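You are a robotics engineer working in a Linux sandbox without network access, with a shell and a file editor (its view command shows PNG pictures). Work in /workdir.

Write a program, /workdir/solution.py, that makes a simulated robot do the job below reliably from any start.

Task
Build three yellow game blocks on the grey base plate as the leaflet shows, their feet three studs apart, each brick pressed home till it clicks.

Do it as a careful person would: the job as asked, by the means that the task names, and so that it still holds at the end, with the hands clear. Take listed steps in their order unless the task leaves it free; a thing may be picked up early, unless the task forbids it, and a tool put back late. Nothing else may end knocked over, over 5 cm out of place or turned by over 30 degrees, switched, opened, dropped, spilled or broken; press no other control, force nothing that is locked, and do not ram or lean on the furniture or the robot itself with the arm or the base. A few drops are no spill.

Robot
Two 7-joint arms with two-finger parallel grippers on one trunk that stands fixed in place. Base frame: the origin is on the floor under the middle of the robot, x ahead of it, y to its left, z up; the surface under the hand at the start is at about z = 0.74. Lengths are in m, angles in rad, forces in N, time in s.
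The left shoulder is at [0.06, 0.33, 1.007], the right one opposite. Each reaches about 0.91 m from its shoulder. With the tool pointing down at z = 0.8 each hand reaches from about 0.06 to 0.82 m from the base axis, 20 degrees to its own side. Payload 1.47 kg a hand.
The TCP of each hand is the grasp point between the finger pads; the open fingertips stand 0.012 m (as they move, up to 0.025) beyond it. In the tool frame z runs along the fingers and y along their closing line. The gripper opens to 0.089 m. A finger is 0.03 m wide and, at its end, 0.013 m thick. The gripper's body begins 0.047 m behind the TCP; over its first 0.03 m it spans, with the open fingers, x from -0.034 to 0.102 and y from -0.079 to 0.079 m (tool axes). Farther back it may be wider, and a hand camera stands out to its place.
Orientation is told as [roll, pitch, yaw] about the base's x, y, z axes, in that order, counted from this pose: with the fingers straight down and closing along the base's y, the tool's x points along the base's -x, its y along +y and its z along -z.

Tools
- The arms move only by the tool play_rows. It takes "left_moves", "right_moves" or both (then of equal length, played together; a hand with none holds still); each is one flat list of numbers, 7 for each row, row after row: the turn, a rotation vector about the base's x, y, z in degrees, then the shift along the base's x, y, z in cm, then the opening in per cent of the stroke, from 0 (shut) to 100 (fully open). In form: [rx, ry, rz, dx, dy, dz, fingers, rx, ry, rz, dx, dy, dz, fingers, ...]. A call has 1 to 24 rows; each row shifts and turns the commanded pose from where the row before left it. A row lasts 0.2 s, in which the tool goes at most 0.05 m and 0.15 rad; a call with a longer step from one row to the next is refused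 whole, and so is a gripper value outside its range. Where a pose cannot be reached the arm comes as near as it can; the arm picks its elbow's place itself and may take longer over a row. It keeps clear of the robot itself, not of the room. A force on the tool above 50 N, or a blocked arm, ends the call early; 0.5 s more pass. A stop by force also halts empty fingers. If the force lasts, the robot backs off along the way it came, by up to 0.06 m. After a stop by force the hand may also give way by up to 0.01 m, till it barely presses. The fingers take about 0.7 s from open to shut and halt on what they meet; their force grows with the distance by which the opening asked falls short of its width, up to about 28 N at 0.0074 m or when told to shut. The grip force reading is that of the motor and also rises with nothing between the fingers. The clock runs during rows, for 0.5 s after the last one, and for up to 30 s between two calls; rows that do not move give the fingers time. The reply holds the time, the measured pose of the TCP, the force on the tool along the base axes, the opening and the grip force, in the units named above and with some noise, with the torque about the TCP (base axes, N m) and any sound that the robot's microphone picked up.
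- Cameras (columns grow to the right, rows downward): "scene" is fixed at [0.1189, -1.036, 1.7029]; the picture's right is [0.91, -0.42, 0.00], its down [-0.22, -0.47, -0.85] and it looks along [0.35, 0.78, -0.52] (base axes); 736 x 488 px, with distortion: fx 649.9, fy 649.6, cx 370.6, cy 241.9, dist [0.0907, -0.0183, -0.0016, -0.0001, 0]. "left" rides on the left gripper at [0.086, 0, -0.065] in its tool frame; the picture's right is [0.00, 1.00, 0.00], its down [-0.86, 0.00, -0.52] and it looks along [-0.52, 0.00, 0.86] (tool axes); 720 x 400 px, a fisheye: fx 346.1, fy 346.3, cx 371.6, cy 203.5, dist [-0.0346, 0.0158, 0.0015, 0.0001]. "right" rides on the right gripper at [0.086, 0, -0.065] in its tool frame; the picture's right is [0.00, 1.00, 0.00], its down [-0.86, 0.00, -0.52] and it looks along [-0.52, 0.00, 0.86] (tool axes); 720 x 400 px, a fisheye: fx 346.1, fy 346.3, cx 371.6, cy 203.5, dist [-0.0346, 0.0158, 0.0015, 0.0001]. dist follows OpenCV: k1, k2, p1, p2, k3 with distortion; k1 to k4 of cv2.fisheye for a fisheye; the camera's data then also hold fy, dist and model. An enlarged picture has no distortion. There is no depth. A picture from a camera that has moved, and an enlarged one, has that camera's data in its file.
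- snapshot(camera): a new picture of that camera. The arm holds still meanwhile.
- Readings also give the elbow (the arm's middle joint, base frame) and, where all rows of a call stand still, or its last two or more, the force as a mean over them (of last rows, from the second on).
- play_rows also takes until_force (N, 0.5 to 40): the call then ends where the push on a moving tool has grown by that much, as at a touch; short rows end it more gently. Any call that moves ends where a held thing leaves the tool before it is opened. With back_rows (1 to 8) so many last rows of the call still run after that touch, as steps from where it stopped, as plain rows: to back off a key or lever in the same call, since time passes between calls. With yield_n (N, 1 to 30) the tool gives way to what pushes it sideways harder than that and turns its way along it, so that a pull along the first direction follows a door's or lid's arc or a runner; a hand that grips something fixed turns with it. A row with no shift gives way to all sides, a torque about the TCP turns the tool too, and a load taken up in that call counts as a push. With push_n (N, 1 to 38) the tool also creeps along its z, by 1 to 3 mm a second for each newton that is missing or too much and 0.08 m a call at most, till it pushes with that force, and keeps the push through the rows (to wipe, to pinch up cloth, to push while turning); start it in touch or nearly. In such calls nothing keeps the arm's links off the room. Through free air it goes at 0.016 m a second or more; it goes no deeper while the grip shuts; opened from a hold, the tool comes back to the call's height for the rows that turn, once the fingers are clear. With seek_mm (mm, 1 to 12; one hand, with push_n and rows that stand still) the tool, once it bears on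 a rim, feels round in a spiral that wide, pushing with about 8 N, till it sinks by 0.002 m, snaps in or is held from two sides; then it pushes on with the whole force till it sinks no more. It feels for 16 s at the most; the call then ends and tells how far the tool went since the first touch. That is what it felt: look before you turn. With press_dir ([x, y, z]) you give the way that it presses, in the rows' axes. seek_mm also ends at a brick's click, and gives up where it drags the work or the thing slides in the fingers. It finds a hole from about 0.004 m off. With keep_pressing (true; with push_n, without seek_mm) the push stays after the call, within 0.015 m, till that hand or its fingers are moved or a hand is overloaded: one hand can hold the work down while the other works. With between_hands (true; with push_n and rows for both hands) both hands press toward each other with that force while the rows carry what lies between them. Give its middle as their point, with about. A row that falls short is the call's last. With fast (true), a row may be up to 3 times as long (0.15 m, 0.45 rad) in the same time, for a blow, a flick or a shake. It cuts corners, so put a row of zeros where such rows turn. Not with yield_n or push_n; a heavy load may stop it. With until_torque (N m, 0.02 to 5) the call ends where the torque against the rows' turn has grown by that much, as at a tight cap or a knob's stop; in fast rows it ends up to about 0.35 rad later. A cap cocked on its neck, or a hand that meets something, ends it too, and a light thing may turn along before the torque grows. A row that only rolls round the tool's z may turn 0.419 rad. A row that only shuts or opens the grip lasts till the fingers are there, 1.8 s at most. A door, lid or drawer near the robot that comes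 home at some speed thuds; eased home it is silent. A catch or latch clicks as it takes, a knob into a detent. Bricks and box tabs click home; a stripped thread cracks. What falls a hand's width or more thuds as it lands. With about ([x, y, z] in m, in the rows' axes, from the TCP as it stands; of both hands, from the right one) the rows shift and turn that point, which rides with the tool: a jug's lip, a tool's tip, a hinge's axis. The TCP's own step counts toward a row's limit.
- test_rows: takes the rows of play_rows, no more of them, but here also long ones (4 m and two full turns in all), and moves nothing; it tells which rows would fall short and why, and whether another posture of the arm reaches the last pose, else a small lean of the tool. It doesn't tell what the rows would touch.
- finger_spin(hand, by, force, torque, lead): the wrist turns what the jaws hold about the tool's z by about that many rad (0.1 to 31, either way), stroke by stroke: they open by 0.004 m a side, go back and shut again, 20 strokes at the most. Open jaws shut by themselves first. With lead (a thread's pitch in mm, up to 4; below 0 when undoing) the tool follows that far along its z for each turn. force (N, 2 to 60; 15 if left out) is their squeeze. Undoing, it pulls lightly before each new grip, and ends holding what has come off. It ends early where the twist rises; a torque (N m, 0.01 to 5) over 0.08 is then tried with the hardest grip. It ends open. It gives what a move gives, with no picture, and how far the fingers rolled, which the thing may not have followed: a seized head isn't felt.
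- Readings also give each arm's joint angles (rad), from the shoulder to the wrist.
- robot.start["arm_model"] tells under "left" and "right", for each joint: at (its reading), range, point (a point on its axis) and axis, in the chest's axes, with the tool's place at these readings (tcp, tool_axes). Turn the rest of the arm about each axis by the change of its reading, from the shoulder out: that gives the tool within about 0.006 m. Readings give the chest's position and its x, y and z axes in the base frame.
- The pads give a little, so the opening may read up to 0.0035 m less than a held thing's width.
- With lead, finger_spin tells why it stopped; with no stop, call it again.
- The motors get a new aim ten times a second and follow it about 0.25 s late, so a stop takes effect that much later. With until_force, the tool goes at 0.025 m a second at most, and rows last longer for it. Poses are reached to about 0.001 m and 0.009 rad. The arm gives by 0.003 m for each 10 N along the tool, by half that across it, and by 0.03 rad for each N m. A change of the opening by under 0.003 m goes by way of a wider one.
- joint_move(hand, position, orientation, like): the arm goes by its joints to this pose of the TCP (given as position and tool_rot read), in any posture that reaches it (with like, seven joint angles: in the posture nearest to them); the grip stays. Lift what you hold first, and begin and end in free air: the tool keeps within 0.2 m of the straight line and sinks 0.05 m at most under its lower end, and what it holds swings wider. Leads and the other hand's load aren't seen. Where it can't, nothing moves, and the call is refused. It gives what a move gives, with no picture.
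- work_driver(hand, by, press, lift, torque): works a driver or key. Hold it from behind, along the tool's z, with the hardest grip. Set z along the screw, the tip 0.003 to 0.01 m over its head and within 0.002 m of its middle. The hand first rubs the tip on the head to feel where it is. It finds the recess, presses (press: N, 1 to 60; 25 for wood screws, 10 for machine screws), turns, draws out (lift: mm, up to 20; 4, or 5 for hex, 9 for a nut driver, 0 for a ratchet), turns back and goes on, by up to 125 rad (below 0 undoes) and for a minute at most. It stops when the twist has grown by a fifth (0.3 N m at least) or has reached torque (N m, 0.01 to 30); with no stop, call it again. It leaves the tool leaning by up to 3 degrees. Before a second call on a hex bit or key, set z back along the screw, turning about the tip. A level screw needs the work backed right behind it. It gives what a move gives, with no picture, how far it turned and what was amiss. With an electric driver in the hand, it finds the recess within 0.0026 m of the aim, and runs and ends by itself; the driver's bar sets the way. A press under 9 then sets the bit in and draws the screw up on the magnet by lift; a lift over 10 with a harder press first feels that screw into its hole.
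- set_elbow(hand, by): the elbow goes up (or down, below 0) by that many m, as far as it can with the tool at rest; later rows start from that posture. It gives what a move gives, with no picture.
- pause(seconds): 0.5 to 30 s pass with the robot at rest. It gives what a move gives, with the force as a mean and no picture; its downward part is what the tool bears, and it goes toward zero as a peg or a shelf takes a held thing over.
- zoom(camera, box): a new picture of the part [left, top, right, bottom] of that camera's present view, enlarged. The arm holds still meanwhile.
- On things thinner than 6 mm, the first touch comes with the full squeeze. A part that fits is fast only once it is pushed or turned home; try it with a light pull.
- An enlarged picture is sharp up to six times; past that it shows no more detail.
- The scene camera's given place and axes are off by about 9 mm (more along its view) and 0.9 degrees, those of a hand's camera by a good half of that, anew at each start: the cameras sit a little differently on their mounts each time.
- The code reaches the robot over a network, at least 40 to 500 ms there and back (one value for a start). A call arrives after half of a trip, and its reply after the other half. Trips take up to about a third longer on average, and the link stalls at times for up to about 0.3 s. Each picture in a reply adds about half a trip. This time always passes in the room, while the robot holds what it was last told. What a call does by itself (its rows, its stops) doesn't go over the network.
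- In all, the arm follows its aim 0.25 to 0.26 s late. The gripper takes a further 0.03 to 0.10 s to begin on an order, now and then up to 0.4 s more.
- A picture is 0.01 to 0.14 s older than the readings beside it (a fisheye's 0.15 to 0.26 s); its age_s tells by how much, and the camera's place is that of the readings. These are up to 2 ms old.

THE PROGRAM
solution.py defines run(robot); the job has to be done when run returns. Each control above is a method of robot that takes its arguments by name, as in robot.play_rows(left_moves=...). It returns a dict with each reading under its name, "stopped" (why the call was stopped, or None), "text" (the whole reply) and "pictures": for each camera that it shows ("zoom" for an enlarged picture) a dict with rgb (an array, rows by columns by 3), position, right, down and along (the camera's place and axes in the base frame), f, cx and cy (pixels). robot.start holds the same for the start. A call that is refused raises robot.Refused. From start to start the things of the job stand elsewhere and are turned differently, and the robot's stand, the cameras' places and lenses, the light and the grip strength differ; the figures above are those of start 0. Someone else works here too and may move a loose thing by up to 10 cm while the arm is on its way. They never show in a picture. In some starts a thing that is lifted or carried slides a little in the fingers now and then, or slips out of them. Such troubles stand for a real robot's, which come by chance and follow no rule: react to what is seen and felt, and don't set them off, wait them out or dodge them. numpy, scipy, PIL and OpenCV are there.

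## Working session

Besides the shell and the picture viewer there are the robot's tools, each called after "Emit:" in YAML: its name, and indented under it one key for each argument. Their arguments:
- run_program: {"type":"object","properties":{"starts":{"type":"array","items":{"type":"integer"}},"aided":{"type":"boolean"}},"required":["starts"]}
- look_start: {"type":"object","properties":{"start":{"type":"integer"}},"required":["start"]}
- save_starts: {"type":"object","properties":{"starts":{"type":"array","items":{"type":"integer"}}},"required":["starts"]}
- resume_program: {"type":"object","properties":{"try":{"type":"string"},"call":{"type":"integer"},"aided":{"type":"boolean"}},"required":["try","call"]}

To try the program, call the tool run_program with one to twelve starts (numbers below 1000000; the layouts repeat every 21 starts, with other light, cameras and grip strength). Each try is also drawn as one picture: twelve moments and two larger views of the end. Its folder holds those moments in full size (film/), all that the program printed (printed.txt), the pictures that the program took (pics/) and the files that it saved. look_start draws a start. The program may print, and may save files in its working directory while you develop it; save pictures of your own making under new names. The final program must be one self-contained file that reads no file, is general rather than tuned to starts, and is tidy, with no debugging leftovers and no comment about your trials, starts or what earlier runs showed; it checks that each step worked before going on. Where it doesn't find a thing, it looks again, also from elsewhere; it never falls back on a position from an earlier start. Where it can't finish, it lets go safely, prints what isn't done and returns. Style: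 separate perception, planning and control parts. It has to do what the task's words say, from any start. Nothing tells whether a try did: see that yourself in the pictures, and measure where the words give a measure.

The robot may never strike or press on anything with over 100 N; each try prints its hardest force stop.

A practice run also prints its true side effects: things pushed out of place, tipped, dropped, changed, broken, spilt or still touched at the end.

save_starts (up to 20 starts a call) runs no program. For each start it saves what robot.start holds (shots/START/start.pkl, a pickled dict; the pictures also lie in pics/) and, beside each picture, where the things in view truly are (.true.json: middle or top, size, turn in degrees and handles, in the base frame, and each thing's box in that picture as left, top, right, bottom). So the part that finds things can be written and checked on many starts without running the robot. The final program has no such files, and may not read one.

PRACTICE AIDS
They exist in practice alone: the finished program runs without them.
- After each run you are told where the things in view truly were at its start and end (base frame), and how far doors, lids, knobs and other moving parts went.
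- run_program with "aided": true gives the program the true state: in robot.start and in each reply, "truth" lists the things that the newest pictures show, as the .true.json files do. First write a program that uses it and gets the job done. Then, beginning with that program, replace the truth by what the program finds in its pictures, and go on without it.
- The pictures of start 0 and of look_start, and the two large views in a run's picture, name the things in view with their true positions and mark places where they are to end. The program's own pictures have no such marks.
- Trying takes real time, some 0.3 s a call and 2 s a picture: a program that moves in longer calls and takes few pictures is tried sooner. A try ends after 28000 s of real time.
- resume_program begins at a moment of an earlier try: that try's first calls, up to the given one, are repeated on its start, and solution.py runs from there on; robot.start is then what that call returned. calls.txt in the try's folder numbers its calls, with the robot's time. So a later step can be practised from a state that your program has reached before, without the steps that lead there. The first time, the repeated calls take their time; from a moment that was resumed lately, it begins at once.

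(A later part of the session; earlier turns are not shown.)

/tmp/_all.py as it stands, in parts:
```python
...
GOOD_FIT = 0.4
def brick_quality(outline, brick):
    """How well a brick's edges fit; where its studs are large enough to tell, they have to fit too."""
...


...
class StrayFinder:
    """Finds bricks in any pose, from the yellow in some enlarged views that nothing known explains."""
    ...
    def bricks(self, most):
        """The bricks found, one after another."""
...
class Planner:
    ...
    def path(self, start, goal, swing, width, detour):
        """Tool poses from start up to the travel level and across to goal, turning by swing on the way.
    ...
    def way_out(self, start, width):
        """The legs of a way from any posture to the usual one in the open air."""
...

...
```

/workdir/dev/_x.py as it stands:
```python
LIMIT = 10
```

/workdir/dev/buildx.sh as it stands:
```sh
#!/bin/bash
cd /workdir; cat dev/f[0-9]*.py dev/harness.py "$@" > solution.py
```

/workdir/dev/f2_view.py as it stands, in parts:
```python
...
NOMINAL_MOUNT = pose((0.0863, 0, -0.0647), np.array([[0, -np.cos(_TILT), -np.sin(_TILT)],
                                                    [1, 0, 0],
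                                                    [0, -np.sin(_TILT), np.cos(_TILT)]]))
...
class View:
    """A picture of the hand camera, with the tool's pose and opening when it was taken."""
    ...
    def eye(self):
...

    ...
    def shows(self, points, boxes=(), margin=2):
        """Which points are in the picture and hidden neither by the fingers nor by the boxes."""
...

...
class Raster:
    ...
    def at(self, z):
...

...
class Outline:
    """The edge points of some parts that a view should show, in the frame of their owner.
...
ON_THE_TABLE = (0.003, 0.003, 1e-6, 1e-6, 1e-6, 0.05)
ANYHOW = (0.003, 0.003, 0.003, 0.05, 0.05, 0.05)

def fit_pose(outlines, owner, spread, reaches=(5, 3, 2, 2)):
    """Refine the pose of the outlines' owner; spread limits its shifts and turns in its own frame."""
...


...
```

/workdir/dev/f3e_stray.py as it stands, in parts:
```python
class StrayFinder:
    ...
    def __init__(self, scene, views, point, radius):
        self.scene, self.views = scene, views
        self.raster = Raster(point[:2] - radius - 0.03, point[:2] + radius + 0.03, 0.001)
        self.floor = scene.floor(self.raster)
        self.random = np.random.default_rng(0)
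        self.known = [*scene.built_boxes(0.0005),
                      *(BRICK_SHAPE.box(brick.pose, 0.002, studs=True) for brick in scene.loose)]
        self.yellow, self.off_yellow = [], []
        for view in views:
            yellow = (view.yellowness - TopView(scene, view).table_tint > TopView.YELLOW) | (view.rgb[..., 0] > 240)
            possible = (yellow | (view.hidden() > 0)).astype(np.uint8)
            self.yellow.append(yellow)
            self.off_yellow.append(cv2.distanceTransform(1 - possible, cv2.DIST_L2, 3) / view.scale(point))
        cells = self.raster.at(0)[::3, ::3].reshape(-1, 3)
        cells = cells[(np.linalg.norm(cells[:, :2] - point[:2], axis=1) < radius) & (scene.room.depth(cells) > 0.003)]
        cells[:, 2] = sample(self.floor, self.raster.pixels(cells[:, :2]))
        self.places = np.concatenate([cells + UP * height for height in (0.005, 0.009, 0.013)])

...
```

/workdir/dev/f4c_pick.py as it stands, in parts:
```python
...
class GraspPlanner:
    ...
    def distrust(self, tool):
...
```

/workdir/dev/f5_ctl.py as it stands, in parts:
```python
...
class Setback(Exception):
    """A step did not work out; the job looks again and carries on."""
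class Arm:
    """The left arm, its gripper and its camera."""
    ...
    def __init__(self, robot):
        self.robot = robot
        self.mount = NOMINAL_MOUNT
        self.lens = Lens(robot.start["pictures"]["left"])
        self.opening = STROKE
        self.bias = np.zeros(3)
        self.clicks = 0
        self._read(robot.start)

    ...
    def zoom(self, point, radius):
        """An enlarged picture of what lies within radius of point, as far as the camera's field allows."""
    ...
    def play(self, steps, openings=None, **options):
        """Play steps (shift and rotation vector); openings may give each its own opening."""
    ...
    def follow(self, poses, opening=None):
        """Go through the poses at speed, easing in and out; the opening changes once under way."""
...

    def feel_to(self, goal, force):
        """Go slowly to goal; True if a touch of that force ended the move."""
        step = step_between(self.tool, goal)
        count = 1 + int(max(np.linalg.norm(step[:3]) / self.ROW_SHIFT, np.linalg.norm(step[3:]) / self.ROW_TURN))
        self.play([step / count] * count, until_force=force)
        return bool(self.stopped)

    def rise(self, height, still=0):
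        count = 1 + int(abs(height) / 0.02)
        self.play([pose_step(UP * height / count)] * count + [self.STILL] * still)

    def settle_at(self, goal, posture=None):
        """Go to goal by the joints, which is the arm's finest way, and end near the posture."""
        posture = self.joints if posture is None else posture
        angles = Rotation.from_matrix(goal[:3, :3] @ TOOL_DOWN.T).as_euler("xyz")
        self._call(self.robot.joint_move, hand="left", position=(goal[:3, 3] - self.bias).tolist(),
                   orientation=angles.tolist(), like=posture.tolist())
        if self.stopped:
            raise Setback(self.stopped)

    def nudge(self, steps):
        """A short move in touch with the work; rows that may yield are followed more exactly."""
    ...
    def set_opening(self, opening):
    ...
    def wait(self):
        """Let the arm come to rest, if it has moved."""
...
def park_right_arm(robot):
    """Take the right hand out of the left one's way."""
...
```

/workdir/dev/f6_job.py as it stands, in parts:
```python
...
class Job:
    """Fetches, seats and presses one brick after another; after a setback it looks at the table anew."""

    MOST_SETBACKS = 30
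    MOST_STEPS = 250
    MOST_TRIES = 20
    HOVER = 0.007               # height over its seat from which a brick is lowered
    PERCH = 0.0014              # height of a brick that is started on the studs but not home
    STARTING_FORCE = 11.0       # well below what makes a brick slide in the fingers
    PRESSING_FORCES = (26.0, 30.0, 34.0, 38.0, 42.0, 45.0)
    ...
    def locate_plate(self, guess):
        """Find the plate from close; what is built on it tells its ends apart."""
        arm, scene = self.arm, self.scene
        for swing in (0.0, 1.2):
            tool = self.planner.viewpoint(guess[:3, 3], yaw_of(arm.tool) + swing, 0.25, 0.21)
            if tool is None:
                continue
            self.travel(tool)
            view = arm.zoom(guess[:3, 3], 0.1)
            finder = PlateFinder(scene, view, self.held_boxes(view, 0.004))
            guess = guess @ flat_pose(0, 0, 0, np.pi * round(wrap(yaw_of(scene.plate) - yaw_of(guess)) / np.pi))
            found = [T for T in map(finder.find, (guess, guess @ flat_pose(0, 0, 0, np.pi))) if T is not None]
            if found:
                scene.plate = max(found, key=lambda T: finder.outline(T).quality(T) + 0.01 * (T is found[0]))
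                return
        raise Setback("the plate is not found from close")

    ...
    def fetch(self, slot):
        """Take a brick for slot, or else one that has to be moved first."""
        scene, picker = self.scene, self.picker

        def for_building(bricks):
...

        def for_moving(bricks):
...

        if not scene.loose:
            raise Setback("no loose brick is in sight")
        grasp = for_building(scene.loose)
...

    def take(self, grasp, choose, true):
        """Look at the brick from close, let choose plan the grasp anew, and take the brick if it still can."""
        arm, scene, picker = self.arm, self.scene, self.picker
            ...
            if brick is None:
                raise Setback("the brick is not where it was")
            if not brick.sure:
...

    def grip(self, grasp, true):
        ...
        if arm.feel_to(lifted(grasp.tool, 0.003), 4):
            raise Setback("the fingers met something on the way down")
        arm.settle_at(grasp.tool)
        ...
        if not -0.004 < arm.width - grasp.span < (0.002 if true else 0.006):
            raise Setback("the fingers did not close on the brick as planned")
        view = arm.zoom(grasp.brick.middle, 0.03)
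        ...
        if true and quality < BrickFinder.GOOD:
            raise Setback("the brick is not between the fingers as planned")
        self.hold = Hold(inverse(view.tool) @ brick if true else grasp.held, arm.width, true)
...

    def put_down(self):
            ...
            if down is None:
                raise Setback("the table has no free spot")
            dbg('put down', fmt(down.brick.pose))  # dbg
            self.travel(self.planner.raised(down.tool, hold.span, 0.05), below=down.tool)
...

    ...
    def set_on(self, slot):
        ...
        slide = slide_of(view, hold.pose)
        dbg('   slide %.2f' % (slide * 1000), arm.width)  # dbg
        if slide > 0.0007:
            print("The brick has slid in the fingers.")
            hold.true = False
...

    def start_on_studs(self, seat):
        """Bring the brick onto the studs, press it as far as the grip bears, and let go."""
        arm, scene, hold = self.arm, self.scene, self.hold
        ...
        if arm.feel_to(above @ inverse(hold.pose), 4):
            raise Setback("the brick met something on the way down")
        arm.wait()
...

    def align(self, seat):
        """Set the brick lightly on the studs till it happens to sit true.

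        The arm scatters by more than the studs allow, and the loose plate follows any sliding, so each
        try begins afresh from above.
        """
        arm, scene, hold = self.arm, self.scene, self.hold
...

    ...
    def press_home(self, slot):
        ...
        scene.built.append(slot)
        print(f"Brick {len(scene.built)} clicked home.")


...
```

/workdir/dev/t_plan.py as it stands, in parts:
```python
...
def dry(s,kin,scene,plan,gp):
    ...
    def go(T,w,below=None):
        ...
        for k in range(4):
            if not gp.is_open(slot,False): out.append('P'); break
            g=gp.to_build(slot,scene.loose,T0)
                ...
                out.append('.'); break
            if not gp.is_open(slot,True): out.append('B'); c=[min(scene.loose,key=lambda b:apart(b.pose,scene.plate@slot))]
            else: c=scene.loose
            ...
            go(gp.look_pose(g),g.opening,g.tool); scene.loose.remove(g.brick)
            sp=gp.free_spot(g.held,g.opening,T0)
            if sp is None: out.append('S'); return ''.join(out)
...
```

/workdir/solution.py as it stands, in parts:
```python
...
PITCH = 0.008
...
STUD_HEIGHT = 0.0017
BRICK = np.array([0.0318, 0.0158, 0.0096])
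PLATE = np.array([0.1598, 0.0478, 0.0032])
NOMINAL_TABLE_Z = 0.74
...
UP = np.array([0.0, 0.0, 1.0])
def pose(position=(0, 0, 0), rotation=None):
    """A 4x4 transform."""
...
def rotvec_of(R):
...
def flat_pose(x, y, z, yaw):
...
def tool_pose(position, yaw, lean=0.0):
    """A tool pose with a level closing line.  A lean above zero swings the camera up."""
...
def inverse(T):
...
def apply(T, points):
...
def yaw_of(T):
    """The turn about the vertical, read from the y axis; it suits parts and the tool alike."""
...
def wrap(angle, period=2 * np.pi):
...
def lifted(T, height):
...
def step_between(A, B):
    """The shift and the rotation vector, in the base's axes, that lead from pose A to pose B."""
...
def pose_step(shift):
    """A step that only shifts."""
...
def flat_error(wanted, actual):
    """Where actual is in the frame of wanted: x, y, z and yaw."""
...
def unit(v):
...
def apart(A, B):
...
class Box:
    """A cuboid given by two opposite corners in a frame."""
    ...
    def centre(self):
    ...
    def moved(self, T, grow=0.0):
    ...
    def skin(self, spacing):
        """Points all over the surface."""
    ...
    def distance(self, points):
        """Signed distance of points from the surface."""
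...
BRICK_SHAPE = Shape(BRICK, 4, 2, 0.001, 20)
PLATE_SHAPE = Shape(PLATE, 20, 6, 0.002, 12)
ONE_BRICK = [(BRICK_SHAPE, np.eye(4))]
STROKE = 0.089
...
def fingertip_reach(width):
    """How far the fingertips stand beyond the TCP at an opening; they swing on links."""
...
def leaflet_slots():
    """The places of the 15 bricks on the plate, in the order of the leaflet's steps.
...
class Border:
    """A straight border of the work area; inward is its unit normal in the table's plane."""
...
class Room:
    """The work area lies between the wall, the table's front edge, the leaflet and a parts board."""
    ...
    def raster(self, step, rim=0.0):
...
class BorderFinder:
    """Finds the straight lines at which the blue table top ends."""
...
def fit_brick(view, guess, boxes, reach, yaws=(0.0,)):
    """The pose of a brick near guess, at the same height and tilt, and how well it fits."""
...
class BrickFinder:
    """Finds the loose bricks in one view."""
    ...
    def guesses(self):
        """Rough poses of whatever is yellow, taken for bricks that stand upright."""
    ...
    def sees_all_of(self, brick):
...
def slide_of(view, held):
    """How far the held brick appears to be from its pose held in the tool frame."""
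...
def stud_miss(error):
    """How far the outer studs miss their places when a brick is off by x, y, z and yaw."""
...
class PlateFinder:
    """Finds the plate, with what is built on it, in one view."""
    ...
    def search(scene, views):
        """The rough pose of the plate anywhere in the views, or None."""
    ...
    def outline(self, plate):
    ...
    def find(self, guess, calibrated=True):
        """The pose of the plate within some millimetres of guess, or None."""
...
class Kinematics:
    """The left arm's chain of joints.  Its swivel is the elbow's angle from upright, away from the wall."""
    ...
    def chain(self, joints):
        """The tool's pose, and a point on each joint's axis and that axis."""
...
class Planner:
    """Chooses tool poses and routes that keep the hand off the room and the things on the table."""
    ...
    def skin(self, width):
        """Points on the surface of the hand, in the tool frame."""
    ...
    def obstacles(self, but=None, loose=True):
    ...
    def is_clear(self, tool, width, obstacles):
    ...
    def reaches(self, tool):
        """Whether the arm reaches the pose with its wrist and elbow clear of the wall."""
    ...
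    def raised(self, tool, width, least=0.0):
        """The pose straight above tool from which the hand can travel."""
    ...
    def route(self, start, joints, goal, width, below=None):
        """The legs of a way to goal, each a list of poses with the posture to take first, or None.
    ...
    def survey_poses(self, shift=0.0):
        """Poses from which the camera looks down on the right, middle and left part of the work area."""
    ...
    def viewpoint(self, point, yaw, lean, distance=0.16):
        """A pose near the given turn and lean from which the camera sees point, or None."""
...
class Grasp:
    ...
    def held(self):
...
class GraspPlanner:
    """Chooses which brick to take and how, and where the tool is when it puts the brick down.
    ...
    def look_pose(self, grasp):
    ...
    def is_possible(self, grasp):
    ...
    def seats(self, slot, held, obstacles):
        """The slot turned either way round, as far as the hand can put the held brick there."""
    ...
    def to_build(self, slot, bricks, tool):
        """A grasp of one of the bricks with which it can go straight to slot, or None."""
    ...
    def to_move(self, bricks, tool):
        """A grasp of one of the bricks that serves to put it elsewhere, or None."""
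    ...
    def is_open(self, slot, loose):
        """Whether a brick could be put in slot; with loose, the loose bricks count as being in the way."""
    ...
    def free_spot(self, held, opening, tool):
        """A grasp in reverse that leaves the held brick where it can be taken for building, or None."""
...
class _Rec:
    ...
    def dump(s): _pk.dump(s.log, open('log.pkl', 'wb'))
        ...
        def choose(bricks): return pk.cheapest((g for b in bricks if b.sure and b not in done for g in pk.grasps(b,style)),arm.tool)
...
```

```bash
cd /workdir/dev; cp f6_job.py old_job.py; cat > f3d_scene.py <<'E'


@dataclass(eq=False)
class Brick:
    """A loose brick; it is sure once its edges were matched in a picture."""
    pose: np.ndarray
    sure: bool = True

    @property
    def middle(self):
        return apply(self.pose, UP * BRICK[2] / 2)


@dataclass
class Hold:
    """The brick in the hand: its pose in the tool frame, and whether that is true enough to build with."""
    pose: np.ndarray
    span: float
    true: bool


class Scene:
    """What is known of the table: the room, the plate, and where each brick is."""

    def __init__(self):
        self.table_z = NOMINAL_TABLE_Z
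        self.slack = 0.006          # how far the camera may misplace things
        self.room = None
        self.plate = None
        self.todo = leaflet_slots()
        self.built = []
        self.loose = []
        self.hold = None
        self.perched = None         # the seat in which a brick waits to be pressed home
        self.stale = True           # whether things may have moved unseen

    def note_built(self):
        self.built.append(self.todo.pop(0))

    def unaccounted(self):
        """How many of the bricks still needed are not known for sure."""
        return len(self.todo) - sum(brick.sure for brick in self.loose) - (self.hold is not None)

    def parts(self):
        return [(PLATE_SHAPE, np.eye(4)), *((BRICK_SHAPE, slot) for slot in self.built)]

    def built_boxes(self, grow=0.0):
        return [BRICK_SHAPE.box(self.plate @ slot, grow, studs=True) for slot in self.built]

    def loose_boxes(self, grow=0.0, but=None):
        return [BRICK_SHAPE.box(brick.pose, grow, studs=True) for brick in self.loose if brick is not but]

    def held_boxes(self, view, grow):
        return [] if self.hold is None else [BRICK_SHAPE.box(view.tool @ self.hold.pose, grow, studs=True)]

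    def plate_gap(self, points):
        """How far points are beside the plate; below zero they are over it."""
        return Box((*-PLATE[:2] / 2, -1), (*PLATE[:2] / 2, 1), self.plate).distance(points)

    def floor(self, raster):
        """For each cell the height of the table, of the plate, or of what is built on it."""
        floor = np.full(raster.xy.shape[:2], self.table_z, np.float32)
        for box in (PLATE_SHAPE.box(self.plate, studs=True), *self.built_boxes()):
            inside = box.distance(raster.at(box.centre[2])) < -0.001
            floor[inside] = np.maximum(floor[inside], box.centre[2] + box.half[2])
        return floor

    def is_upright(self, brick):
        """Whether a brick stands on the table with its studs up."""
        return brick.pose[2, 2] > 0.997 and abs(brick.pose[2, 3] - self.table_z) < 0.0012

    def brick_near(self, point, reach):
        near = [brick for brick in self.loose if np.linalg.norm(brick.middle - point) < reach]
        return min(near, key=lambda brick: np.linalg.norm(brick.middle - point), default=None)

    def note_bricks(self, view):
        """Bring the loose bricks up to date, as far as the view shows them."""
        finder = BrickFinder(self, view, self.held_boxes(view, 0.005))
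        self.loose = [brick for brick in self.loose if not finder.sees_all_of(brick.pose)]
        fresh = []
        for place, quality in sorted(map(finder.refine, finder.guesses()), key=lambda found: -found[1]):
            beside_plate = self.plate_gap(BRICK_SHAPE.box(place).skin(0.004)).min() > -0.001
            brick = Brick(place, quality > GOOD_FIT and beside_plate)
            other = self.brick_near(brick.middle, 0.015 if brick.sure else 0.028)
            if other is not None:
                if other in fresh or not brick.sure or other.sure:
                    continue
                self.loose.remove(other)
            self.loose.append(brick)
            fresh.append(brick)
E
cat > f6a_scout.py <<'E'


class Crew:
    """What all steps of the work share: the arm, the scene, the planners, and getting about."""

    def __init__(self, arm, scene, planner, picker):
        self.arm, self.scene, self.planner, self.picker = arm, scene, planner, picker
        self.kinematics = planner.kinematics

    def travel(self, goal, opening=None, below=None):
        """Go to goal above everything on the table; below is where the hand is to sink to afterwards."""
        arm, hold = self.arm, self.scene.hold
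        width = max(arm.width, opening or 0.0)
        legs = self.planner.route(arm.tool, arm.joints, goal, width, below)
        if legs is None:
            dbg('WAY OUT', arm.joints, fmt(goal))  # dbg
            arm.drive(self.planner.way_out(arm.tool, width))
            legs = self.planner.route(arm.tool, arm.joints, goal, width, below)
        if legs is None:
            self.picker.failed.append(goal if below is None else below)
            raise Setback("no way leads to the next pose")
        arm.drive(legs, opening)
        if hold is not None and abs(arm.width - hold.span) > 0.004:
            raise Setback("the brick has slipped out")


class Scout(Crew):
    """Takes the camera to where it is needed, and keeps the scene up to date."""

    CALIBRATION_VIEWS = np.radians([(-100, -15), (-140, 20), (-180, -15), (-220, 25), (-260, -15), (-280, 15)])
    ROUND_VIEWS = np.radians([(-90, 0), (-180, -15), (-270, 0)])

    calibrated = False
    surveys = 0

    def unfold(self, view):
        """Find the wall, beginning with view, and bring the arm into its posture for the work."""
        arm, kinematics = self.arm, self.kinematics
        corner = BorderFinder([view], NOMINAL_TABLE_Z).corner()
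        for shift in ((0.06, -0.06, 0.0), (-0.1, -0.04, 0.04), (0.04, 0.1, -0.04)):
            if corner is None:
                arm.follow([arm.tool, pose(shift) @ arm.tool])
                corner = BorderFinder([arm.look()], NOMINAL_TABLE_Z).corner()
        if corner is None:
            raise Setback("the table's corner is not in sight")
        wall, front = corner
        self.scene.room = Room(wall, front, Border(front.point + (0.38, 0), np.array([-1.0, 0.0])),
                               Border(wall.point - (0, 0.44), np.array([0.0, 1.0])))
        arm.settle_at(kinematics.chain(kinematics.UNFOLDING)[0], kinematics.UNFOLDING)
        first = self.planner.survey_poses()[0]
        arm.settle_at(first, kinematics.posture(first))

    def take_stock(self):
        """Look over the whole work area, and find the plate and the loose bricks."""
        arm, scene = self.arm, self.scene
        poses = self.planner.survey_poses((0.0, -0.05, 0.04)[self.surveys % 3])
        self.surveys += 1
        views = []
        for tool in sorted(poses, key=lambda T: T[1, 3], reverse=arm.tool[1, 3] > poses[1][1, 3]):
            self.travel(tool, STROKE)
            views.append(arm.look())
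        if not self.calibrated:
            self.note_room(views)
        guess = PlateFinder.search(scene, views)
        if guess is None:
            raise Setback("the plate is not in sight")
        if self.calibrated:
            self.locate_plate(guess)
        else:
            self.calibrate(guess)
            for view in views:
                view.mount = arm.mount
            self.note_room(views)
            self.calibrated = True
        scene.loose = []
        for view in views:
            scene.note_bricks(view)
        dbg('stock', len(scene.loose), 'unsure', sum(not b.sure for b in scene.loose), 'unaccounted', scene.unaccounted(), fmt(scene.plate))  # dbg
        if scene.unaccounted() > 0:
            scene.loose.append(Brick(scene.plate, sure=False))
        scene.stale = False

    def note_room(self, views):
        room = BorderFinder(views, self.scene.table_z).room()
        if room is None:
            raise Setback("the borders of the work area are not in sight")
        self.scene.room = room

    def calibrate(self, plate):
        """Find how the camera sits on the hand, from pictures of the plate all round."""
        arm, scene = self.arm, self.scene
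        sightings, mount, misfit = [], NOMINAL_MOUNT, 0.0
        for yaw, lean in self.CALIBRATION_VIEWS:
            tool = self.planner.viewpoint(plate[:3, 3], yaw, lean, 0.19)
            if tool is None:
                continue
            self.travel(tool)
            view = arm.zoom(plate[:3, 3], 0.09)
            view.mount = mount
            seen = PlateFinder(scene, view).find(plate, calibrated=False)
            if seen is not None:
                sightings.append((view, seen))
                mount, plate, misfit = calibrate(sightings, NOMINAL_TABLE_Z)
        dbg('cal', len(sightings), misfit, fmt(inverse(NOMINAL_MOUNT) @ mount), fmt(plate))  # dbg
        if len(sightings) < 4 or misfit > 0.001:
            raise Setback("the pictures of the plate do not agree")
        arm.mount, scene.plate, scene.table_z, scene.slack = mount, plate, plate[2, 3], 0.002

    def locate_plate(self, guess):
        """Find the plate from close; what is built on it tells its ends apart."""
        arm, scene = self.arm, self.scene
        guess = guess @ flat_pose(0, 0, 0, np.pi * round(wrap(yaw_of(scene.plate) - yaw_of(guess)) / np.pi))
        for swing in (0.0, 1.2, -2.4):
            tool = self.planner.viewpoint(guess[:3, 3], yaw_of(arm.tool) + swing, 0.25, 0.21)
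            if tool is None:
                continue
            self.travel(tool)
            finder = PlateFinder(scene, arm.zoom(guess[:3, 3], 0.1))
            found = [T for T in map(finder.find, (guess, guess @ flat_pose(0, 0, 0, np.pi))) if T is not None]
            dbg('   located', [round(finder.outline(T).quality(T), 3) for T in found], fmt(guess))  # dbg
            if found:
                scene.plate = max(found, key=lambda T: finder.outline(T).quality(T) + 0.01 * (T is found[0]))
                return
        raise Setback("the plate is not found from close")

    def note_plate(self, view, boxes=(), wide=False):
        """Follow the plate, which is loose on the table."""
        finder = PlateFinder(self.scene, view, boxes)
        plate = finder.find(self.scene.plate) if wide else finder.follow(self.scene.plate)
        if plate is None:
            raise Setback("the plate is not where it was")
        dbg('   plate q %.2f' % finder.outline(plate).quality(plate), fmt(inverse(self.scene.plate) @ plate), len(finder.outline(plate)))  # dbg
        self.scene.plate = plate

    def note_bricks(self, view):
        """Follow the loose bricks; more of them than there can be means that something was moved."""
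        before = self.scene.unaccounted()
        self.scene.note_bricks(view)
        if self.scene.unaccounted() < min(0, before):
            raise Setback("a brick has turned up in a new place")

    def look_round(self, point, radius):
        """Enlarged views of point from three sides; if they show the plate, they are levelled by it."""
        arm, scene, views = self.arm, self.scene, []
        backward = arm.joints[6] < 0
        for yaw, lean in self.ROUND_VIEWS[::-1] if backward else self.ROUND_VIEWS:
            tool = self.planner.viewpoint(point, yaw, lean, 0.1 + radius)
            if tool is not None:
                self.travel(tool, STROKE)
                views.append(arm.zoom(point, radius))
        if len(views) < 2:
            raise Setback("a place cannot be seen from two sides")
        if scene.plate_gap(point) < 0.03:
            self.note_plate(views[-1], wide=True)
            outlines = [PlateFinder(scene, view).outline(scene.plate) for view in views]
            plate = fit_pose([outline for outline in outlines if len(outline)], scene.plate, LEVEL)
            dbg('   level', fmt(inverse(scene.plate) @ plate))  # dbg
            for view in views:
                view.tool = lifted(view.tool, scene.table_z - plate[2, 3])
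            scene.plate = lifted(plate, scene.table_z - plate[2, 3])
        return views

    def examine(self, doubt):
        """Replace what is unsure around doubt by the bricks that are there; gives those that lie amiss."""
        scene, point = self.scene, doubt.middle
        radius = 0.06
        if scene.plate_gap(point) < 0.01 and apart(doubt.pose, scene.plate) < 0.001:
            radius = 0.1
        views = self.look_round(point, radius + 0.01) if scene.unaccounted() > 0 else []
        scene.loose = [brick for brick in scene.loose if brick.sure or apart(brick.pose, doubt.pose) > radius / 2]
        amiss = []
        for brick in StrayFinder(scene, views, point, radius).bricks(scene.unaccounted()):
            dbg('   found', brick.sure, brick.middle * 1000, 'tilt %.0f' % np.degrees(np.arccos(min(1, brick.pose[2, 2]))))  # dbg
            if brick.sure and scene.is_upright(brick):
                brick.pose = flat_pose(*brick.pose[:2, 3], scene.table_z, yaw_of(brick.pose))
            else:
                amiss.append(brick)
            scene.loose.append(brick)
        return amiss

    def seating_error(self, seat, height=None):
        """How far a brick is off its seat (x, y, z, yaw), or None if it is not seen there.

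        The brick is the held one, or else one at that height over the seat.
        """
        scene = self.scene
        view = self.arm.zoom((scene.plate @ seat)[:3, 3], 0.04)
        guess = view.tool @ scene.hold.pose if height is None else lifted(scene.plate @ seat, height)
        self.note_plate(view, [BRICK_SHAPE.box(guess, 0.0015, studs=True)])
        brick, quality = fit_brick(view, flat_pose(*guess[:3, 3], yaw_of(guess)), scene.built_boxes(), 0.0012)
        dbg('   seat q %.2f' % quality, fmt(inverse(scene.plate @ seat) @ brick), 'guess', fmt(inverse(scene.plate @ seat) @ guess))  # dbg
        return flat_error(scene.plate @ seat, brick) if quality > GOOD_FIT else None

    def tower_errors(self):
        """How far the top brick of each block is from its place, as seen from all round."""
        scene = self.scene
        views = self.look_round(scene.plate[:3, 3] + UP * 0.02, 0.1)
        errors = []
        for slot in scene.built[-3:]:
            outlines = [Outline(view, scene.plate @ slot, ONE_BRICK, scene.built_boxes(-0.0002)) for view in views]
            outlines = [outline for outline in outlines if len(outline)]
            top = fit_pose(outlines, scene.plate @ slot, ANYHOW)
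            seen = np.mean([brick_quality(outline, top) for outline in outlines]) > GOOD_FIT
            errors.append(apart(top, scene.plate @ slot) if seen else np.inf)
        return errors
E
cat > f6b_hands.py <<'E'


class Porter(Crew):
    """Picks loose bricks up, puts them down, and shoves those that cannot be gripped."""

    def __init__(self, scout, *crew):
        super().__init__(*crew)
        self.scout = scout

    def take(self, grasp, choose, true):
        """Look at the brick from close, let choose plan the grasp anew, and take the brick if it still can."""
        arm, scene, picker = self.arm, self.scene, self.picker
        for _ in range(3):
            dbg('take', true, fmt(grasp.brick.pose), 'tool', fmt(grasp.tool), '%.3f %.2f' % (grasp.opening, grasp.cost))  # dbg
            self.travel(picker.look_pose(grasp), grasp.opening, below=grasp.tool)
            scene.loose.remove(grasp.brick)
            self.scout.note_bricks(arm.zoom(grasp.brick.middle, 0.06))
            brick = scene.brick_near(grasp.brick.middle, 0.02)
            if brick is None:
                picker.failed.append(grasp.tool)
                raise Setback("the brick is not where it was")
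            if not brick.sure:
                break
            better = choose([brick])
            if better is None:
                break
            grasp, step = better, step_between(arm.tool, picker.look_pose(better))
            if np.linalg.norm(step[:3]) < 0.015 and np.linalg.norm(step[3:]) < 0.3:
                self.grip(grasp, true)
                return
        picker.failed.append(grasp.tool)

    def grip(self, grasp, true):
        """Go down to the brick and shut the fingers on it; if true, measure how it is held."""
        arm, scene = self.arm, self.scene
        look = self.picker.look_pose(grasp)
        if apart(look, arm.tool) > 0.004 or abs(grasp.opening - arm.opening) > 0.001:
            arm.follow([arm.tool, look], grasp.opening)
        self.picker.failed.append(grasp.tool)
        if arm.feel_to(lifted(grasp.tool, 0.003), 4):
            raise Setback("the fingers met something on the way down")
        arm.settle_at(grasp.tool)
        arm.set_opening(0.0)
        arm.wait()
        dbg('   gripped', arm.width, arm.grip_force, arm.force)  # dbg
        if not -0.004 < arm.width - grasp.span < (0.002 if true else 0.006):
            raise Setback("the fingers did not close on the brick as planned")
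        scene.hold = Hold(self.measured_hold(grasp.brick) if true else grasp.held, arm.width, true)
        scene.loose.remove(grasp.brick)
        self.picker.failed.pop()

    def measured_hold(self, brick):
        """The pose in the tool frame of a gripped brick that still stands on the table."""
        view = self.arm.zoom(brick.middle, 0.03)
        off_middle = view.tool[:3, 1] * ((brick.middle - view.tool[:3, 3]) @ view.tool[:3, 1])
        place, quality = fit_brick(view, pose(-off_middle * (1, 1, 0)) @ brick.pose, [], 0.002, np.radians([-3, 0, 3]))
        dbg('   held q %.2f' % quality, fmt(inverse(brick.pose) @ place))  # dbg
        if quality < GOOD_FIT:
            raise Setback("the brick is not between the fingers as planned")
        return inverse(view.tool) @ place

    def put_down(self):
        """Put the held brick on a free spot of the table, studs up as far as the wrist allows."""
        arm, scene, hold = self.arm, self.scene, self.scene.hold
        down = self.picker.free_spot(hold.pose, hold.span, arm.tool)
        if down is None:
            self.let_go()
            raise Setback("the table has no free spot")
        dbg('put down', fmt(down.brick.pose), down.brick.sure, 'tool', fmt(down.tool))  # dbg
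        self.travel(self.planner.raised(down.tool, hold.span, 0.035), below=down.tool)
        self.scout.note_bricks(arm.zoom(down.brick.middle, 0.08))
        if self.picker.is_possible(down):
            arm.feel_to(lifted(down.tool, -0.0005), 2)
            arm.set_opening(down.opening)
            scene.hold = None
            scene.loose.append(down.brick)

    def let_go(self):
        """Lower the held brick till it touches whatever is below, and release it."""
        arm, scene = self.arm, self.scene
        arm.feel_to(lifted(arm.tool, scene.table_z - arm.tool[2, 3]), 2)
        arm.set_opening(arm.width + 0.008)
        scene.hold = None

    def move(self, brick):
        """Take a brick that lies amiss, as it was just seen from all round, or else shove it."""
        grasp = self.picker.to_move([brick], self.arm.tool) if brick.sure else None
        if grasp is None or self.picker.distrust(grasp.tool) > 1:
            self.shove(brick)
        else:
            dbg('move', fmt(grasp.tool), '%.3f %.3f %.2f' % (grasp.span, grasp.opening, grasp.cost))  # dbg
            self.travel(self.picker.look_pose(grasp), grasp.opening, below=grasp.tool)
            self.grip(grasp, False)

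    def shove(self, brick):
        stroke = self.picker.stroke(brick)
        if stroke is None:
            raise Setback("a brick can be neither gripped nor shoved")
        first, last = stroke
        dbg('shove', fmt(first), fmt(last))  # dbg
        self.travel(self.planner.raised(first, 0.0), 0.0, below=first)
        self.picker.failed.append(first)
        self.scene.stale = True
        if not self.arm.feel_to(first, 3):
            self.arm.feel_to(last, 3)


class Fitter(Crew):
    """Starts the held brick on the studs of the next slot, and presses it home."""

    MOST_TRIES = 20
    HOVER = 0.007               # height over its seat from which a brick is lowered
    PERCH = 0.0014              # height of a brick that is started on the studs but not home
    STARTING_FORCE = 11.0       # well below what makes a brick slide in the fingers
    PRESSING_FORCES = (29.0, 33.0, 37.0, 41.0, 45.0)

    def __init__(self, scout, *crew):
        super().__init__(*crew)
        self.scout = scout
        self.presses = 0            # on the brick that was started last

    def best_seat(self):
        """The way round to put the held brick in the next slot that turns the wrist least, or None."""
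        scene = self.scene

        def roll(seat):
            tool = scene.plate @ seat @ inverse(scene.hold.pose)
            return abs(self.kinematics.posture(lifted(tool, 0.0015))[6] - self.arm.joints[6])

        return min(self.picker.seats(scene.todo[0], scene.hold.pose, self.planner.obstacles()), key=roll, default=None)

    def away_from_neighbour(self, seat):
        """The direction from a brick that lies right beside seat, or zero."""
        for other in self.scene.built:
            between = (seat - other)[:3, 3]
            if abs(between[2]) < 0.001 and np.linalg.norm(between) < 2.5 * PITCH:
                return self.scene.plate[:3, :3] @ unit(between)
        return np.zeros(3)

    def set_on(self, seat):
        """Carry the held brick over seat, and go on to start it on the studs if all is as it was."""
        arm, scene, hold = self.arm, self.scene, self.scene.hold
        goal = scene.plate @ seat @ inverse(hold.pose)
        dbg('set on', len(scene.built), fmt(goal))  # dbg
        self.travel(self.planner.raised(goal, hold.span, 0.02), below=goal)
        view = arm.zoom((scene.plate @ seat)[:3, 3], 0.1)
        self.scout.note_plate(view, scene.held_boxes(view, 0.002), wide=True)
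        self.scout.note_bricks(view)
        slide, seat = slide_of(view, hold.pose), self.best_seat()
        dbg('   slide %.2f' % (slide * 1000), arm.width)  # dbg
        if slide > 0.0007:
            print("The brick has slid in the fingers.")
            hold.true = False
        elif seat is not None and apart(scene.plate @ seat @ inverse(hold.pose), goal) < 0.008:
            self.start_on_studs(seat)

    def start_on_studs(self, seat):
        """Bring the brick onto the studs, press it as far as the grip bears, and let go."""
        arm, scene, hold = self.arm, self.scene, self.scene.hold
        above = pose(0.002 * self.away_from_neighbour(seat) + self.HOVER * UP) @ scene.plate @ seat
        hold.true = False
        if arm.feel_to(above @ inverse(hold.pose), 4):
            raise Setback("the brick met something on the way down")
        arm.wait()
        unloaded = arm.force[2]
        if not self.align(seat):
            print("The brick does not sit true; it is gripped anew.")
            return
        give = self.kinematics.give(arm.joints, (scene.plate @ seat)[:3, 3])
        arm.nudge([pose_step(-0.0012 * UP), *[-give * (self.STARTING_FORCE - 2) / 3] * 3])
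        dbg('   pre', arm.force - (0, 0, unloaded), arm.clicks, fmt(inverse(scene.plate @ seat) @ arm.tool @ hold.pose))  # dbg
        arm.nudge([give * max(0.0, arm.force[2] - unloaded - 1) / 2] * 2)
        arm.set_opening(self.picker.RELEASE_OPENING)
        scene.hold, scene.perched, self.presses = None, seat, 0

    def align(self, seat):
        """Set the brick lightly on the studs till it happens to sit true.

        The arm scatters by more than the studs allow, and the loose plate follows any sliding, so each
        try begins afresh from above, in a slightly different posture.
        """
        arm, scene, hold = self.arm, self.scene, self.scene.hold
        first_posture, fix = arm.joints, np.array([0, 0, STUD_HEIGHT - 0.0003, 0])
        for attempt in range(self.MOST_TRIES):
            place = scene.plate @ seat
            goal = place @ flat_pose(*fix) @ inverse(hold.pose)
            posture = first_posture + 0.04 * np.sin(2.4 * attempt) * np.eye(7)[2]
            arm.settle_at(lifted(arm.tool if attempt else goal, 0.003), posture)
            arm.settle_at(goal, posture)
            arm.wait()
            limit = 0.00022 + 0.00001 * attempt
            error = flat_error(place, arm.tool @ hold.pose)
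            dbg('   try', error * (1000, 1000, 1000, 57.3), arm.force, '%.3f' % arm.joints[2])  # dbg
            if stud_miss(error) < limit + 0.0001 or attempt % 4 == 0:
                error = self.scout.seating_error(seat)
                if error is None or stud_miss(error - flat_error(scene.plate @ seat, arm.tool @ hold.pose)) > 0.001:
                    return False
                if stud_miss(error) < limit and error[2] < STUD_HEIGHT + 0.0001:
                    return True
            error[2] = max(0.0, error[2] - STUD_HEIGHT + 0.0001)
            fix = fix - error * max(0.3, 1 / (attempt + 1.5))
        return False

    def pressing_pose(self, seat):
        """The pose in which the shut fingertips touch the studs of the perched brick, clear of its neighbour."""
        place = self.scene.plate @ seat
        tips = place[:3, 3] + UP * (self.PERCH + BRICK[2] + STUD_HEIGHT) + 0.0065 * self.away_from_neighbour(seat)
        poses = [tool_pose(tips + UP * fingertip_reach(0.0), yaw_of(place) + side * np.pi / 2) for side in (-1, 1)]
        poses = [T for T in poses if self.planner.reaches(T) and self.planner.is_clear(T, 0.0, [])]
        if not poses:
            raise Setback("the brick cannot be reached for pressing")
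        return min(poses, key=lambda T: abs(wrap(yaw_of(T) - yaw_of(self.arm.tool))))

    def press_home(self):
        """Press the perched brick home if it sits true; unless it is heard and seen to go home, it is in doubt."""
        arm, scene, seat, opening = self.arm, self.scene, self.scene.perched, self.picker.RELEASE_OPENING
        scene.perched, self.presses = None, self.presses + 1
        touching = self.pressing_pose(seat)
        self.travel(self.planner.raised(touching, opening, 0.012), opening, below=touching)
        error = self.scout.seating_error(seat, self.PERCH)
        if error is not None and stud_miss(error) < 0.0006 and self.press(self.pressing_pose(seat)):
            error = self.scout.seating_error(seat, 0.0)
            if error is not None and stud_miss(error) < 0.0005:
                scene.note_built()
                print(f"Brick {len(scene.built)} clicked home.")
                return
        print(f"Brick {len(scene.built) + 1} may not be home.")
        scene.loose.append(Brick(lifted(scene.plate @ seat, self.PERCH), sure=False))

    def press(self, touching):
        """Press harder and harder, allowing for the arm's give; True if there was a click."""
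        arm, clicks = self.arm, self.arm.clicks
        arm.set_opening(0.0)
        arm.settle_at(lifted(touching, 0.001))
        give = self.kinematics.give(arm.joints, apply(touching, UP * fingertip_reach(0.0)))
        arm.nudge([pose_step(-0.002 * UP)])
        for force in self.PRESSING_FORCES:
            load = force - arm.force[2]
            count = 1 + int(abs(load) / 4)
            arm.play([-give * load / count] * count + [arm.STILL] * 3)
            dbg('   press', arm.force, arm.clicks - clicks, str(arm.stopped)[40:90], fmt(inverse(touching) @ arm.tool))  # dbg
            if arm.clicks > clicks or arm.stopped:
                break
        arm.play([give * max(0.0, arm.force[2]) / 3] * 3 + [pose_step(0.012 * UP)])
        return arm.clicks > clicks
E
cat > f7_job.py <<'E'


# ============================================================================================
# The job
# ============================================================================================

class Job:
    """Fetches, seats and presses one brick after another; after a setback it looks at the table anew."""

    MOST_SETBACKS = 30
    MOST_STEPS = 300

    def __init__(self, robot):
        self.robot, self.arm, self.scene = robot, Arm(robot), Scene()
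        self.planner = Planner(Kinematics(robot.start), self.scene)
        self.picker = GraspPlanner(self.planner)
        crew = (self.arm, self.scene, self.planner, self.picker)
        self.scout = Scout(*crew)
        self.porter, self.fitter = Porter(self.scout, *crew), Fitter(self.scout, *crew)

    def run(self):
        park_right_arm(self.robot)
        self.build()
        self.finish()

    def build(self):
        setbacks = 0
        for _ in range(self.MOST_STEPS):
            if not self.scene.todo or setbacks > self.MOST_SETBACKS:
                return
            try:
                self.step()
            except Setback as setback:
                print(f"Setback at brick {len(self.scene.built) + 1}: {setback}.")
                setbacks, self.scene.stale = setbacks + 1, True

    def step(self):
        """Do the one thing that the scene calls for next."""
        arm, scene = self.arm, self.scene
        doubts = [brick for brick in scene.loose if not (brick.sure and scene.is_upright(brick))]
        if scene.room is None:
            self.scout.unfold(View(self.robot.start["pictures"]["left"], arm.mount, STROKE))
        elif scene.stale:
            self.check_hand()
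            self.scout.take_stock()
        elif scene.perched is not None:
            self.fitter.press_home()
        elif scene.hold is not None:
            seat = self.fitter.best_seat() if scene.hold.true else None
            self.porter.put_down() if seat is None else self.fitter.set_on(seat)
        elif doubts:
            self.resolve(doubts[0])
        else:
            self.fetch(scene.todo[0])

    def check_hand(self):
        """Find out whether the brick is still held; anything else between the fingers is released."""
        arm, scene = self.arm, self.scene
        if arm.opening == 0:
            arm.set_opening(0.0)
            arm.wait()
        if scene.hold is not None and abs(arm.width - scene.hold.span) > 0.004:
            scene.hold = None
        if scene.hold is None and arm.opening == 0 and arm.width > 0.004:
            arm.set_opening(min(STROKE, arm.width + 0.008))

    def fetch(self, slot):
        """Take a brick for slot, or else one that has to be moved first."""
        scene, picker, planner = self.scene, self.picker, self.planner

        def for_building(bricks):
            return picker.to_build(slot, bricks, self.arm.tool)

        def for_moving(bricks):
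            return picker.to_move(bricks, self.arm.tool)

        if not scene.loose:
            raise Setback("no loose brick is in sight")
        grasp = for_building(scene.loose)
        if grasp is not None:
            self.porter.take(grasp, for_building, True)
            return
        if not picker.is_open(slot, planner.obstacles(loose=False)):
            raise Setback("the hand has no room at the plate")
        awkward = sorted(scene.loose, key=lambda brick: apart(brick.pose, scene.plate @ slot))
        if not picker.is_open(slot, planner.obstacles()):
            awkward = awkward[:1]
        grasp = for_moving(awkward)
        if grasp is None:
            self.porter.shove(awkward[0])
        else:
            self.porter.take(grasp, for_moving, False)

    def resolve(self, doubt):
        """Look at a doubtful brick from all round, and deal with it as it lies."""
        scene = self.scene
        doubt.sure = False
        amiss = self.scout.examine(doubt)
        if not amiss:
            return
        brick = max(amiss, key=lambda brick: (brick.sure, brick.middle[2]))
        error = flat_error(scene.plate @ scene.todo[0], brick.pose)
        error[3] = wrap(error[3], np.pi)
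        on_seat = brick.sure and brick.pose[2, 2] > 0.997 and stud_miss(error) < 0.0004
        dbg('   resolve', on_seat, error * (1000, 1000, 1000, 57.3))  # dbg
        if on_seat and abs(error[2]) < 0.0005:
            scene.loose.remove(brick)
            scene.note_built()
            print(f"Brick {len(scene.built)} is seen to be home.")
        elif on_seat and error[2] < 1.5 * STUD_HEIGHT and self.fitter.presses < 2:
            scene.loose.remove(brick)
            scene.perched = scene.todo[0]
        else:
            self.porter.move(brick)

    def finish(self):
        """Let go of what is held, check the blocks, take the hand away, and tell what is not done."""
        arm, scene = self.arm, self.scene
        try:
            self.check_hand()
            if scene.hold is not None:
                self.porter.let_go()
            if not scene.todo:
                errors = self.scout.tower_errors()
                print(f"The blocks' tops are {', '.join(f'{1000 * error:.1f}' for error in errors)} mm from their places.")
                if max(errors) > 0.0008:
                    print("Not done: a block does not stand as the leaflet shows.")
        except Setback as setback:
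            print(f"The last check failed: {setback}.")
        try:
            if scene.room is not None:
                self.scout.travel(self.planner.survey_poses()[1], STROKE)
        except Setback as setback:
            print(f"The hand could not be taken away: {setback}.")
        if scene.todo:
            print(f"Not done: {len(scene.todo)} of the {len(scene.todo) + len(scene.built)} bricks are not on the plate.")
        else:
            print("All three blocks are built.")


def run(robot):
    Job(robot).run()
E
rm f6_job.py; python3 - <<'E'
p='f5_ctl.py'; s=open(p).read()
s=s.replace('''    def feel_to(self''','''    def drive(self, legs, opening=None):
        """Go along the legs of a planned way."""
        for posture, poses in legs:
            if posture is not None:
                self.settle_at(poses[0], posture)
            self.follow(poses, opening)

    def feel_to(self''')
a=s.index("    def rise(self"); b=s.index("    def settle_at"); s=s[:a]+s[b:]
open(p,'w').write(s)
p='f2_view.py'; s=open(p).read()
s=s.replace("ANYHOW = (","LEVEL = (0.003, 0.003, 0.003, 1e-6, 1e-6, 0.05)\nANYHOW = (")
open(p,'w').write(s)
p='f6a_scout.py'; s=open(p).read()
s=s.replace("            self.travel(tool, STROKE)\n            views.append(arm.look())","            self.travel(tool, STROKE if scene.hold is None else None)\n            views.append(arm.look())")
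s=s.replace('''            finder = PlateFinder(scene, arm.zoom(guess[:3, 3], 0.1))
''','''            view = arm.zoom(guess[:3, 3], 0.1)
            finder = PlateFinder(scene, view, scene.held_boxes(view, 0.004))
''')
s=s.replace('''        radius = 0.06
        if scene.plate_gap(point) < 0.01 and apart(doubt.pose, scene.plate) < 0.001:
            radius = 0.1
''','''        radius = 0.1 if apart(doubt.pose, scene.plate) < 0.003 else 0.06
''')
open(p,'w').write(s)
E
cat > x_dbg.py <<'E'

np.set_printoptions(precision=2, suppress=True, linewidth=170)
def fmt(T): return str(T[:3, 3] * 1000) + str(np.degrees(rotvec_of(T)) if T[2, 2] > 0 else np.degrees([yaw_of(T), np.arcsin(T[2, 0])]))
_R = []
def dbg(*a):
    open('dbg.txt', 'a').write(' '.join(['%d/%d %.0fs' % (len(_R[0].log) - 1, sum(len(r['pictures']) for _, _, r in _R[0].log[1:]), _R[0].t)] + [str(x) for x in a]) + '\n') if _R else _print(*a)
_print = print
def print(*a, **k):
    if _R: dbg('##', *a)
    if 'clicked home' not in str(a[0]) and 'Setback' not in str(a[0]): _print(*a, **k)
LIMIT, SETBACKS, STEPS, STATE, SCRIPT = 15, 10, 130, None, None
def get_state(job, start):
    sc = job.scene; r = sc.room; p = dict(start['pictures']['left']); p['rgb'] = p['rgb'].shape if hasattr(p['rgb'], 'shape') else p['rgb']
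    return dict(mount=job.arm.mount, table_z=sc.table_z, room=[(b.point, b.inward) for b in (r.wall, r.front, r.leaflet, r.board)], plate=sc.plate, built=list(sc.built),
                loose=[(b.pose, b.sure) for b in sc.loose], hold=sc.hold and (sc.hold.pose, sc.hold.span, sc.hold.true), perched=sc.perched, opening=job.arm.opening, bias=job.arm.bias,
                start={k: start[k] for k in ('arm_model', 'chest position', 'chest axes')}, pic=p, stale=sc.stale, failed=list(job.picker.failed), tool=job.arm.tool, joints=job.arm.joints)
def make_job(robot, st):
    if st is None: return Job(robot)
    robot.start = {**robot.start, **st['start'], 'pictures': {'left': {**st['pic'], 'rgb': np.zeros(st['pic']['rgb'], np.uint8)}}}
    job = Job(robot); sc = job.scene; job.arm.mount = st['mount']; sc.table_z = st['table_z']; sc.room = Room(*(Border(*b) for b in st['room'])); sc.plate = st['plate']; sc.built = list(st['built']); sc.todo = sc.todo[len(sc.built):]
    sc.loose = [Brick(*b) for b in st['loose']]; sc.hold = st['hold'] and Hold(*st['hold']); sc.perched = st['perched']; job.arm.opening = st['opening']; job.arm.bias = st['bias']
    sc.slack = 0.002; job.scout.calibrated = True; sc.stale = st.get('stale', False); job.picker.failed = list(st.get('failed', []))
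    return job
class _Done(Exception): pass
def run(robot):
    import base64, zlib, traceback
    robot = _Rec(robot); _R.append(robot); states = {}
    st = STATE and _pk.loads(zlib.decompress(base64.b64decode(STATE)))
    try:
        job = make_job(robot, st); job.MOST_SETBACKS = SETBACKS; job.MOST_STEPS = STEPS; step = job.step; job.limit = LIMIT
        def hook():
            if job.scout.calibrated: states[len(robot.log) - 1] = get_state(job, robot.start)
            if len(job.scene.built) >= job.limit: raise _Done()
            return step()
        job.step = hook
        SCRIPT(job) if SCRIPT else job.run() if st is None else (job.build(), job.finish())
    except _Done: print('limit')
    except Exception: dbg(traceback.format_exc()); print('CRASH', traceback.format_exc()[-300:])
    finally: robot.dump(); _pk.dump((st, states), open('states.pkl', 'wb'))
E
cat > build.sh <<'E'
#!/bin/bash
cd /workdir; cat dev/f[0-9]*.py | grep -v '# dbg$' > solution.py
E
chmod +x build.sh; echo "" > _x.py; ./buildx.sh dev/x_dbg.py dev/_x.py; cd ..; python3 -m pyflakes solution.py 2>&1 | head; python3 -c "import solution"; cd dev; sed -i 's/gp.is_open(slot,False)/gp.is_open(slot,plan.obstacles(loose=False))/; s/gp.is_open(slot,True)/gp.is_open(slot,plan.obstacles())/; s/gp.free_spot(g.held,g.opening,T0)/gp.free_spot(g.held,g.span,T0)/' t_plan.py; python3 t_plan.py 1 6 12
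```

```text
python3.13: No module named pyflakes
1 plate x 0.53 wall 0.257 leaf 0.280 yaw 88 '.''.'..'.'..'.'..'.''.'.m(0.16)'.'m(0.81)'. 15 5.9s
6 plate x 0.47 wall 0.236 leaf 0.338 yaw -36 '.'..'..'.'.'.'.'.''.'m(0.00)''.m(0.00)'.'m(0.11).'m(0.39)''. 15 8.9s
12 plate x 0.59 wall 0.254 leaf 0.273 yaw 87 '.''..'...'.'.'.'.m(0.00)'.m(0.00)''.'m(0.08)''.'m(0.08)'.m(0.24)''. 15 10.4s
```

```bash
cd /workdir/dev; python3 - <<'E'
p='f3e_stray.py'; s=open(p).read()
s=s.replace("for brick in scene.loose)]","for brick in scene.loose if brick.sure)]")
open(p,'w').write(s)
E
cat > sum.py <<'E'
import sys,glob,re,os
for d in sorted(glob.glob(f'/workdir/runs/{sys.argv[1]}*')):
    L=open(d+'/dbg.txt').read().split('\n'); t=[l for l in L if l][-1].split()[:2]
    print('==',os.path.basename(d),t,'home',sum('clicked home' in l or 'seen to be home' in l for l in L),'tries',sum(' try ' in l for l in L),'starts',sum(' pre ' in l for l in L),'moves',sum('put down' in l for l in L),'stops',sum('press' in l and 'limit' in l for l in L))
    for l in L:
        if ('##' in l and 'clicked home' not in l) or any(k in l for k in ('WAY OUT','shove','found','Error')): print('   ',re.sub(r'stopped in row \d+ \(left hand\): |; the commanded pose is now the measured one|## ','',l)[:150])
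E
./buildx.sh dev/x_dbg.py dev/_x.py
```

```text
(no output)
```

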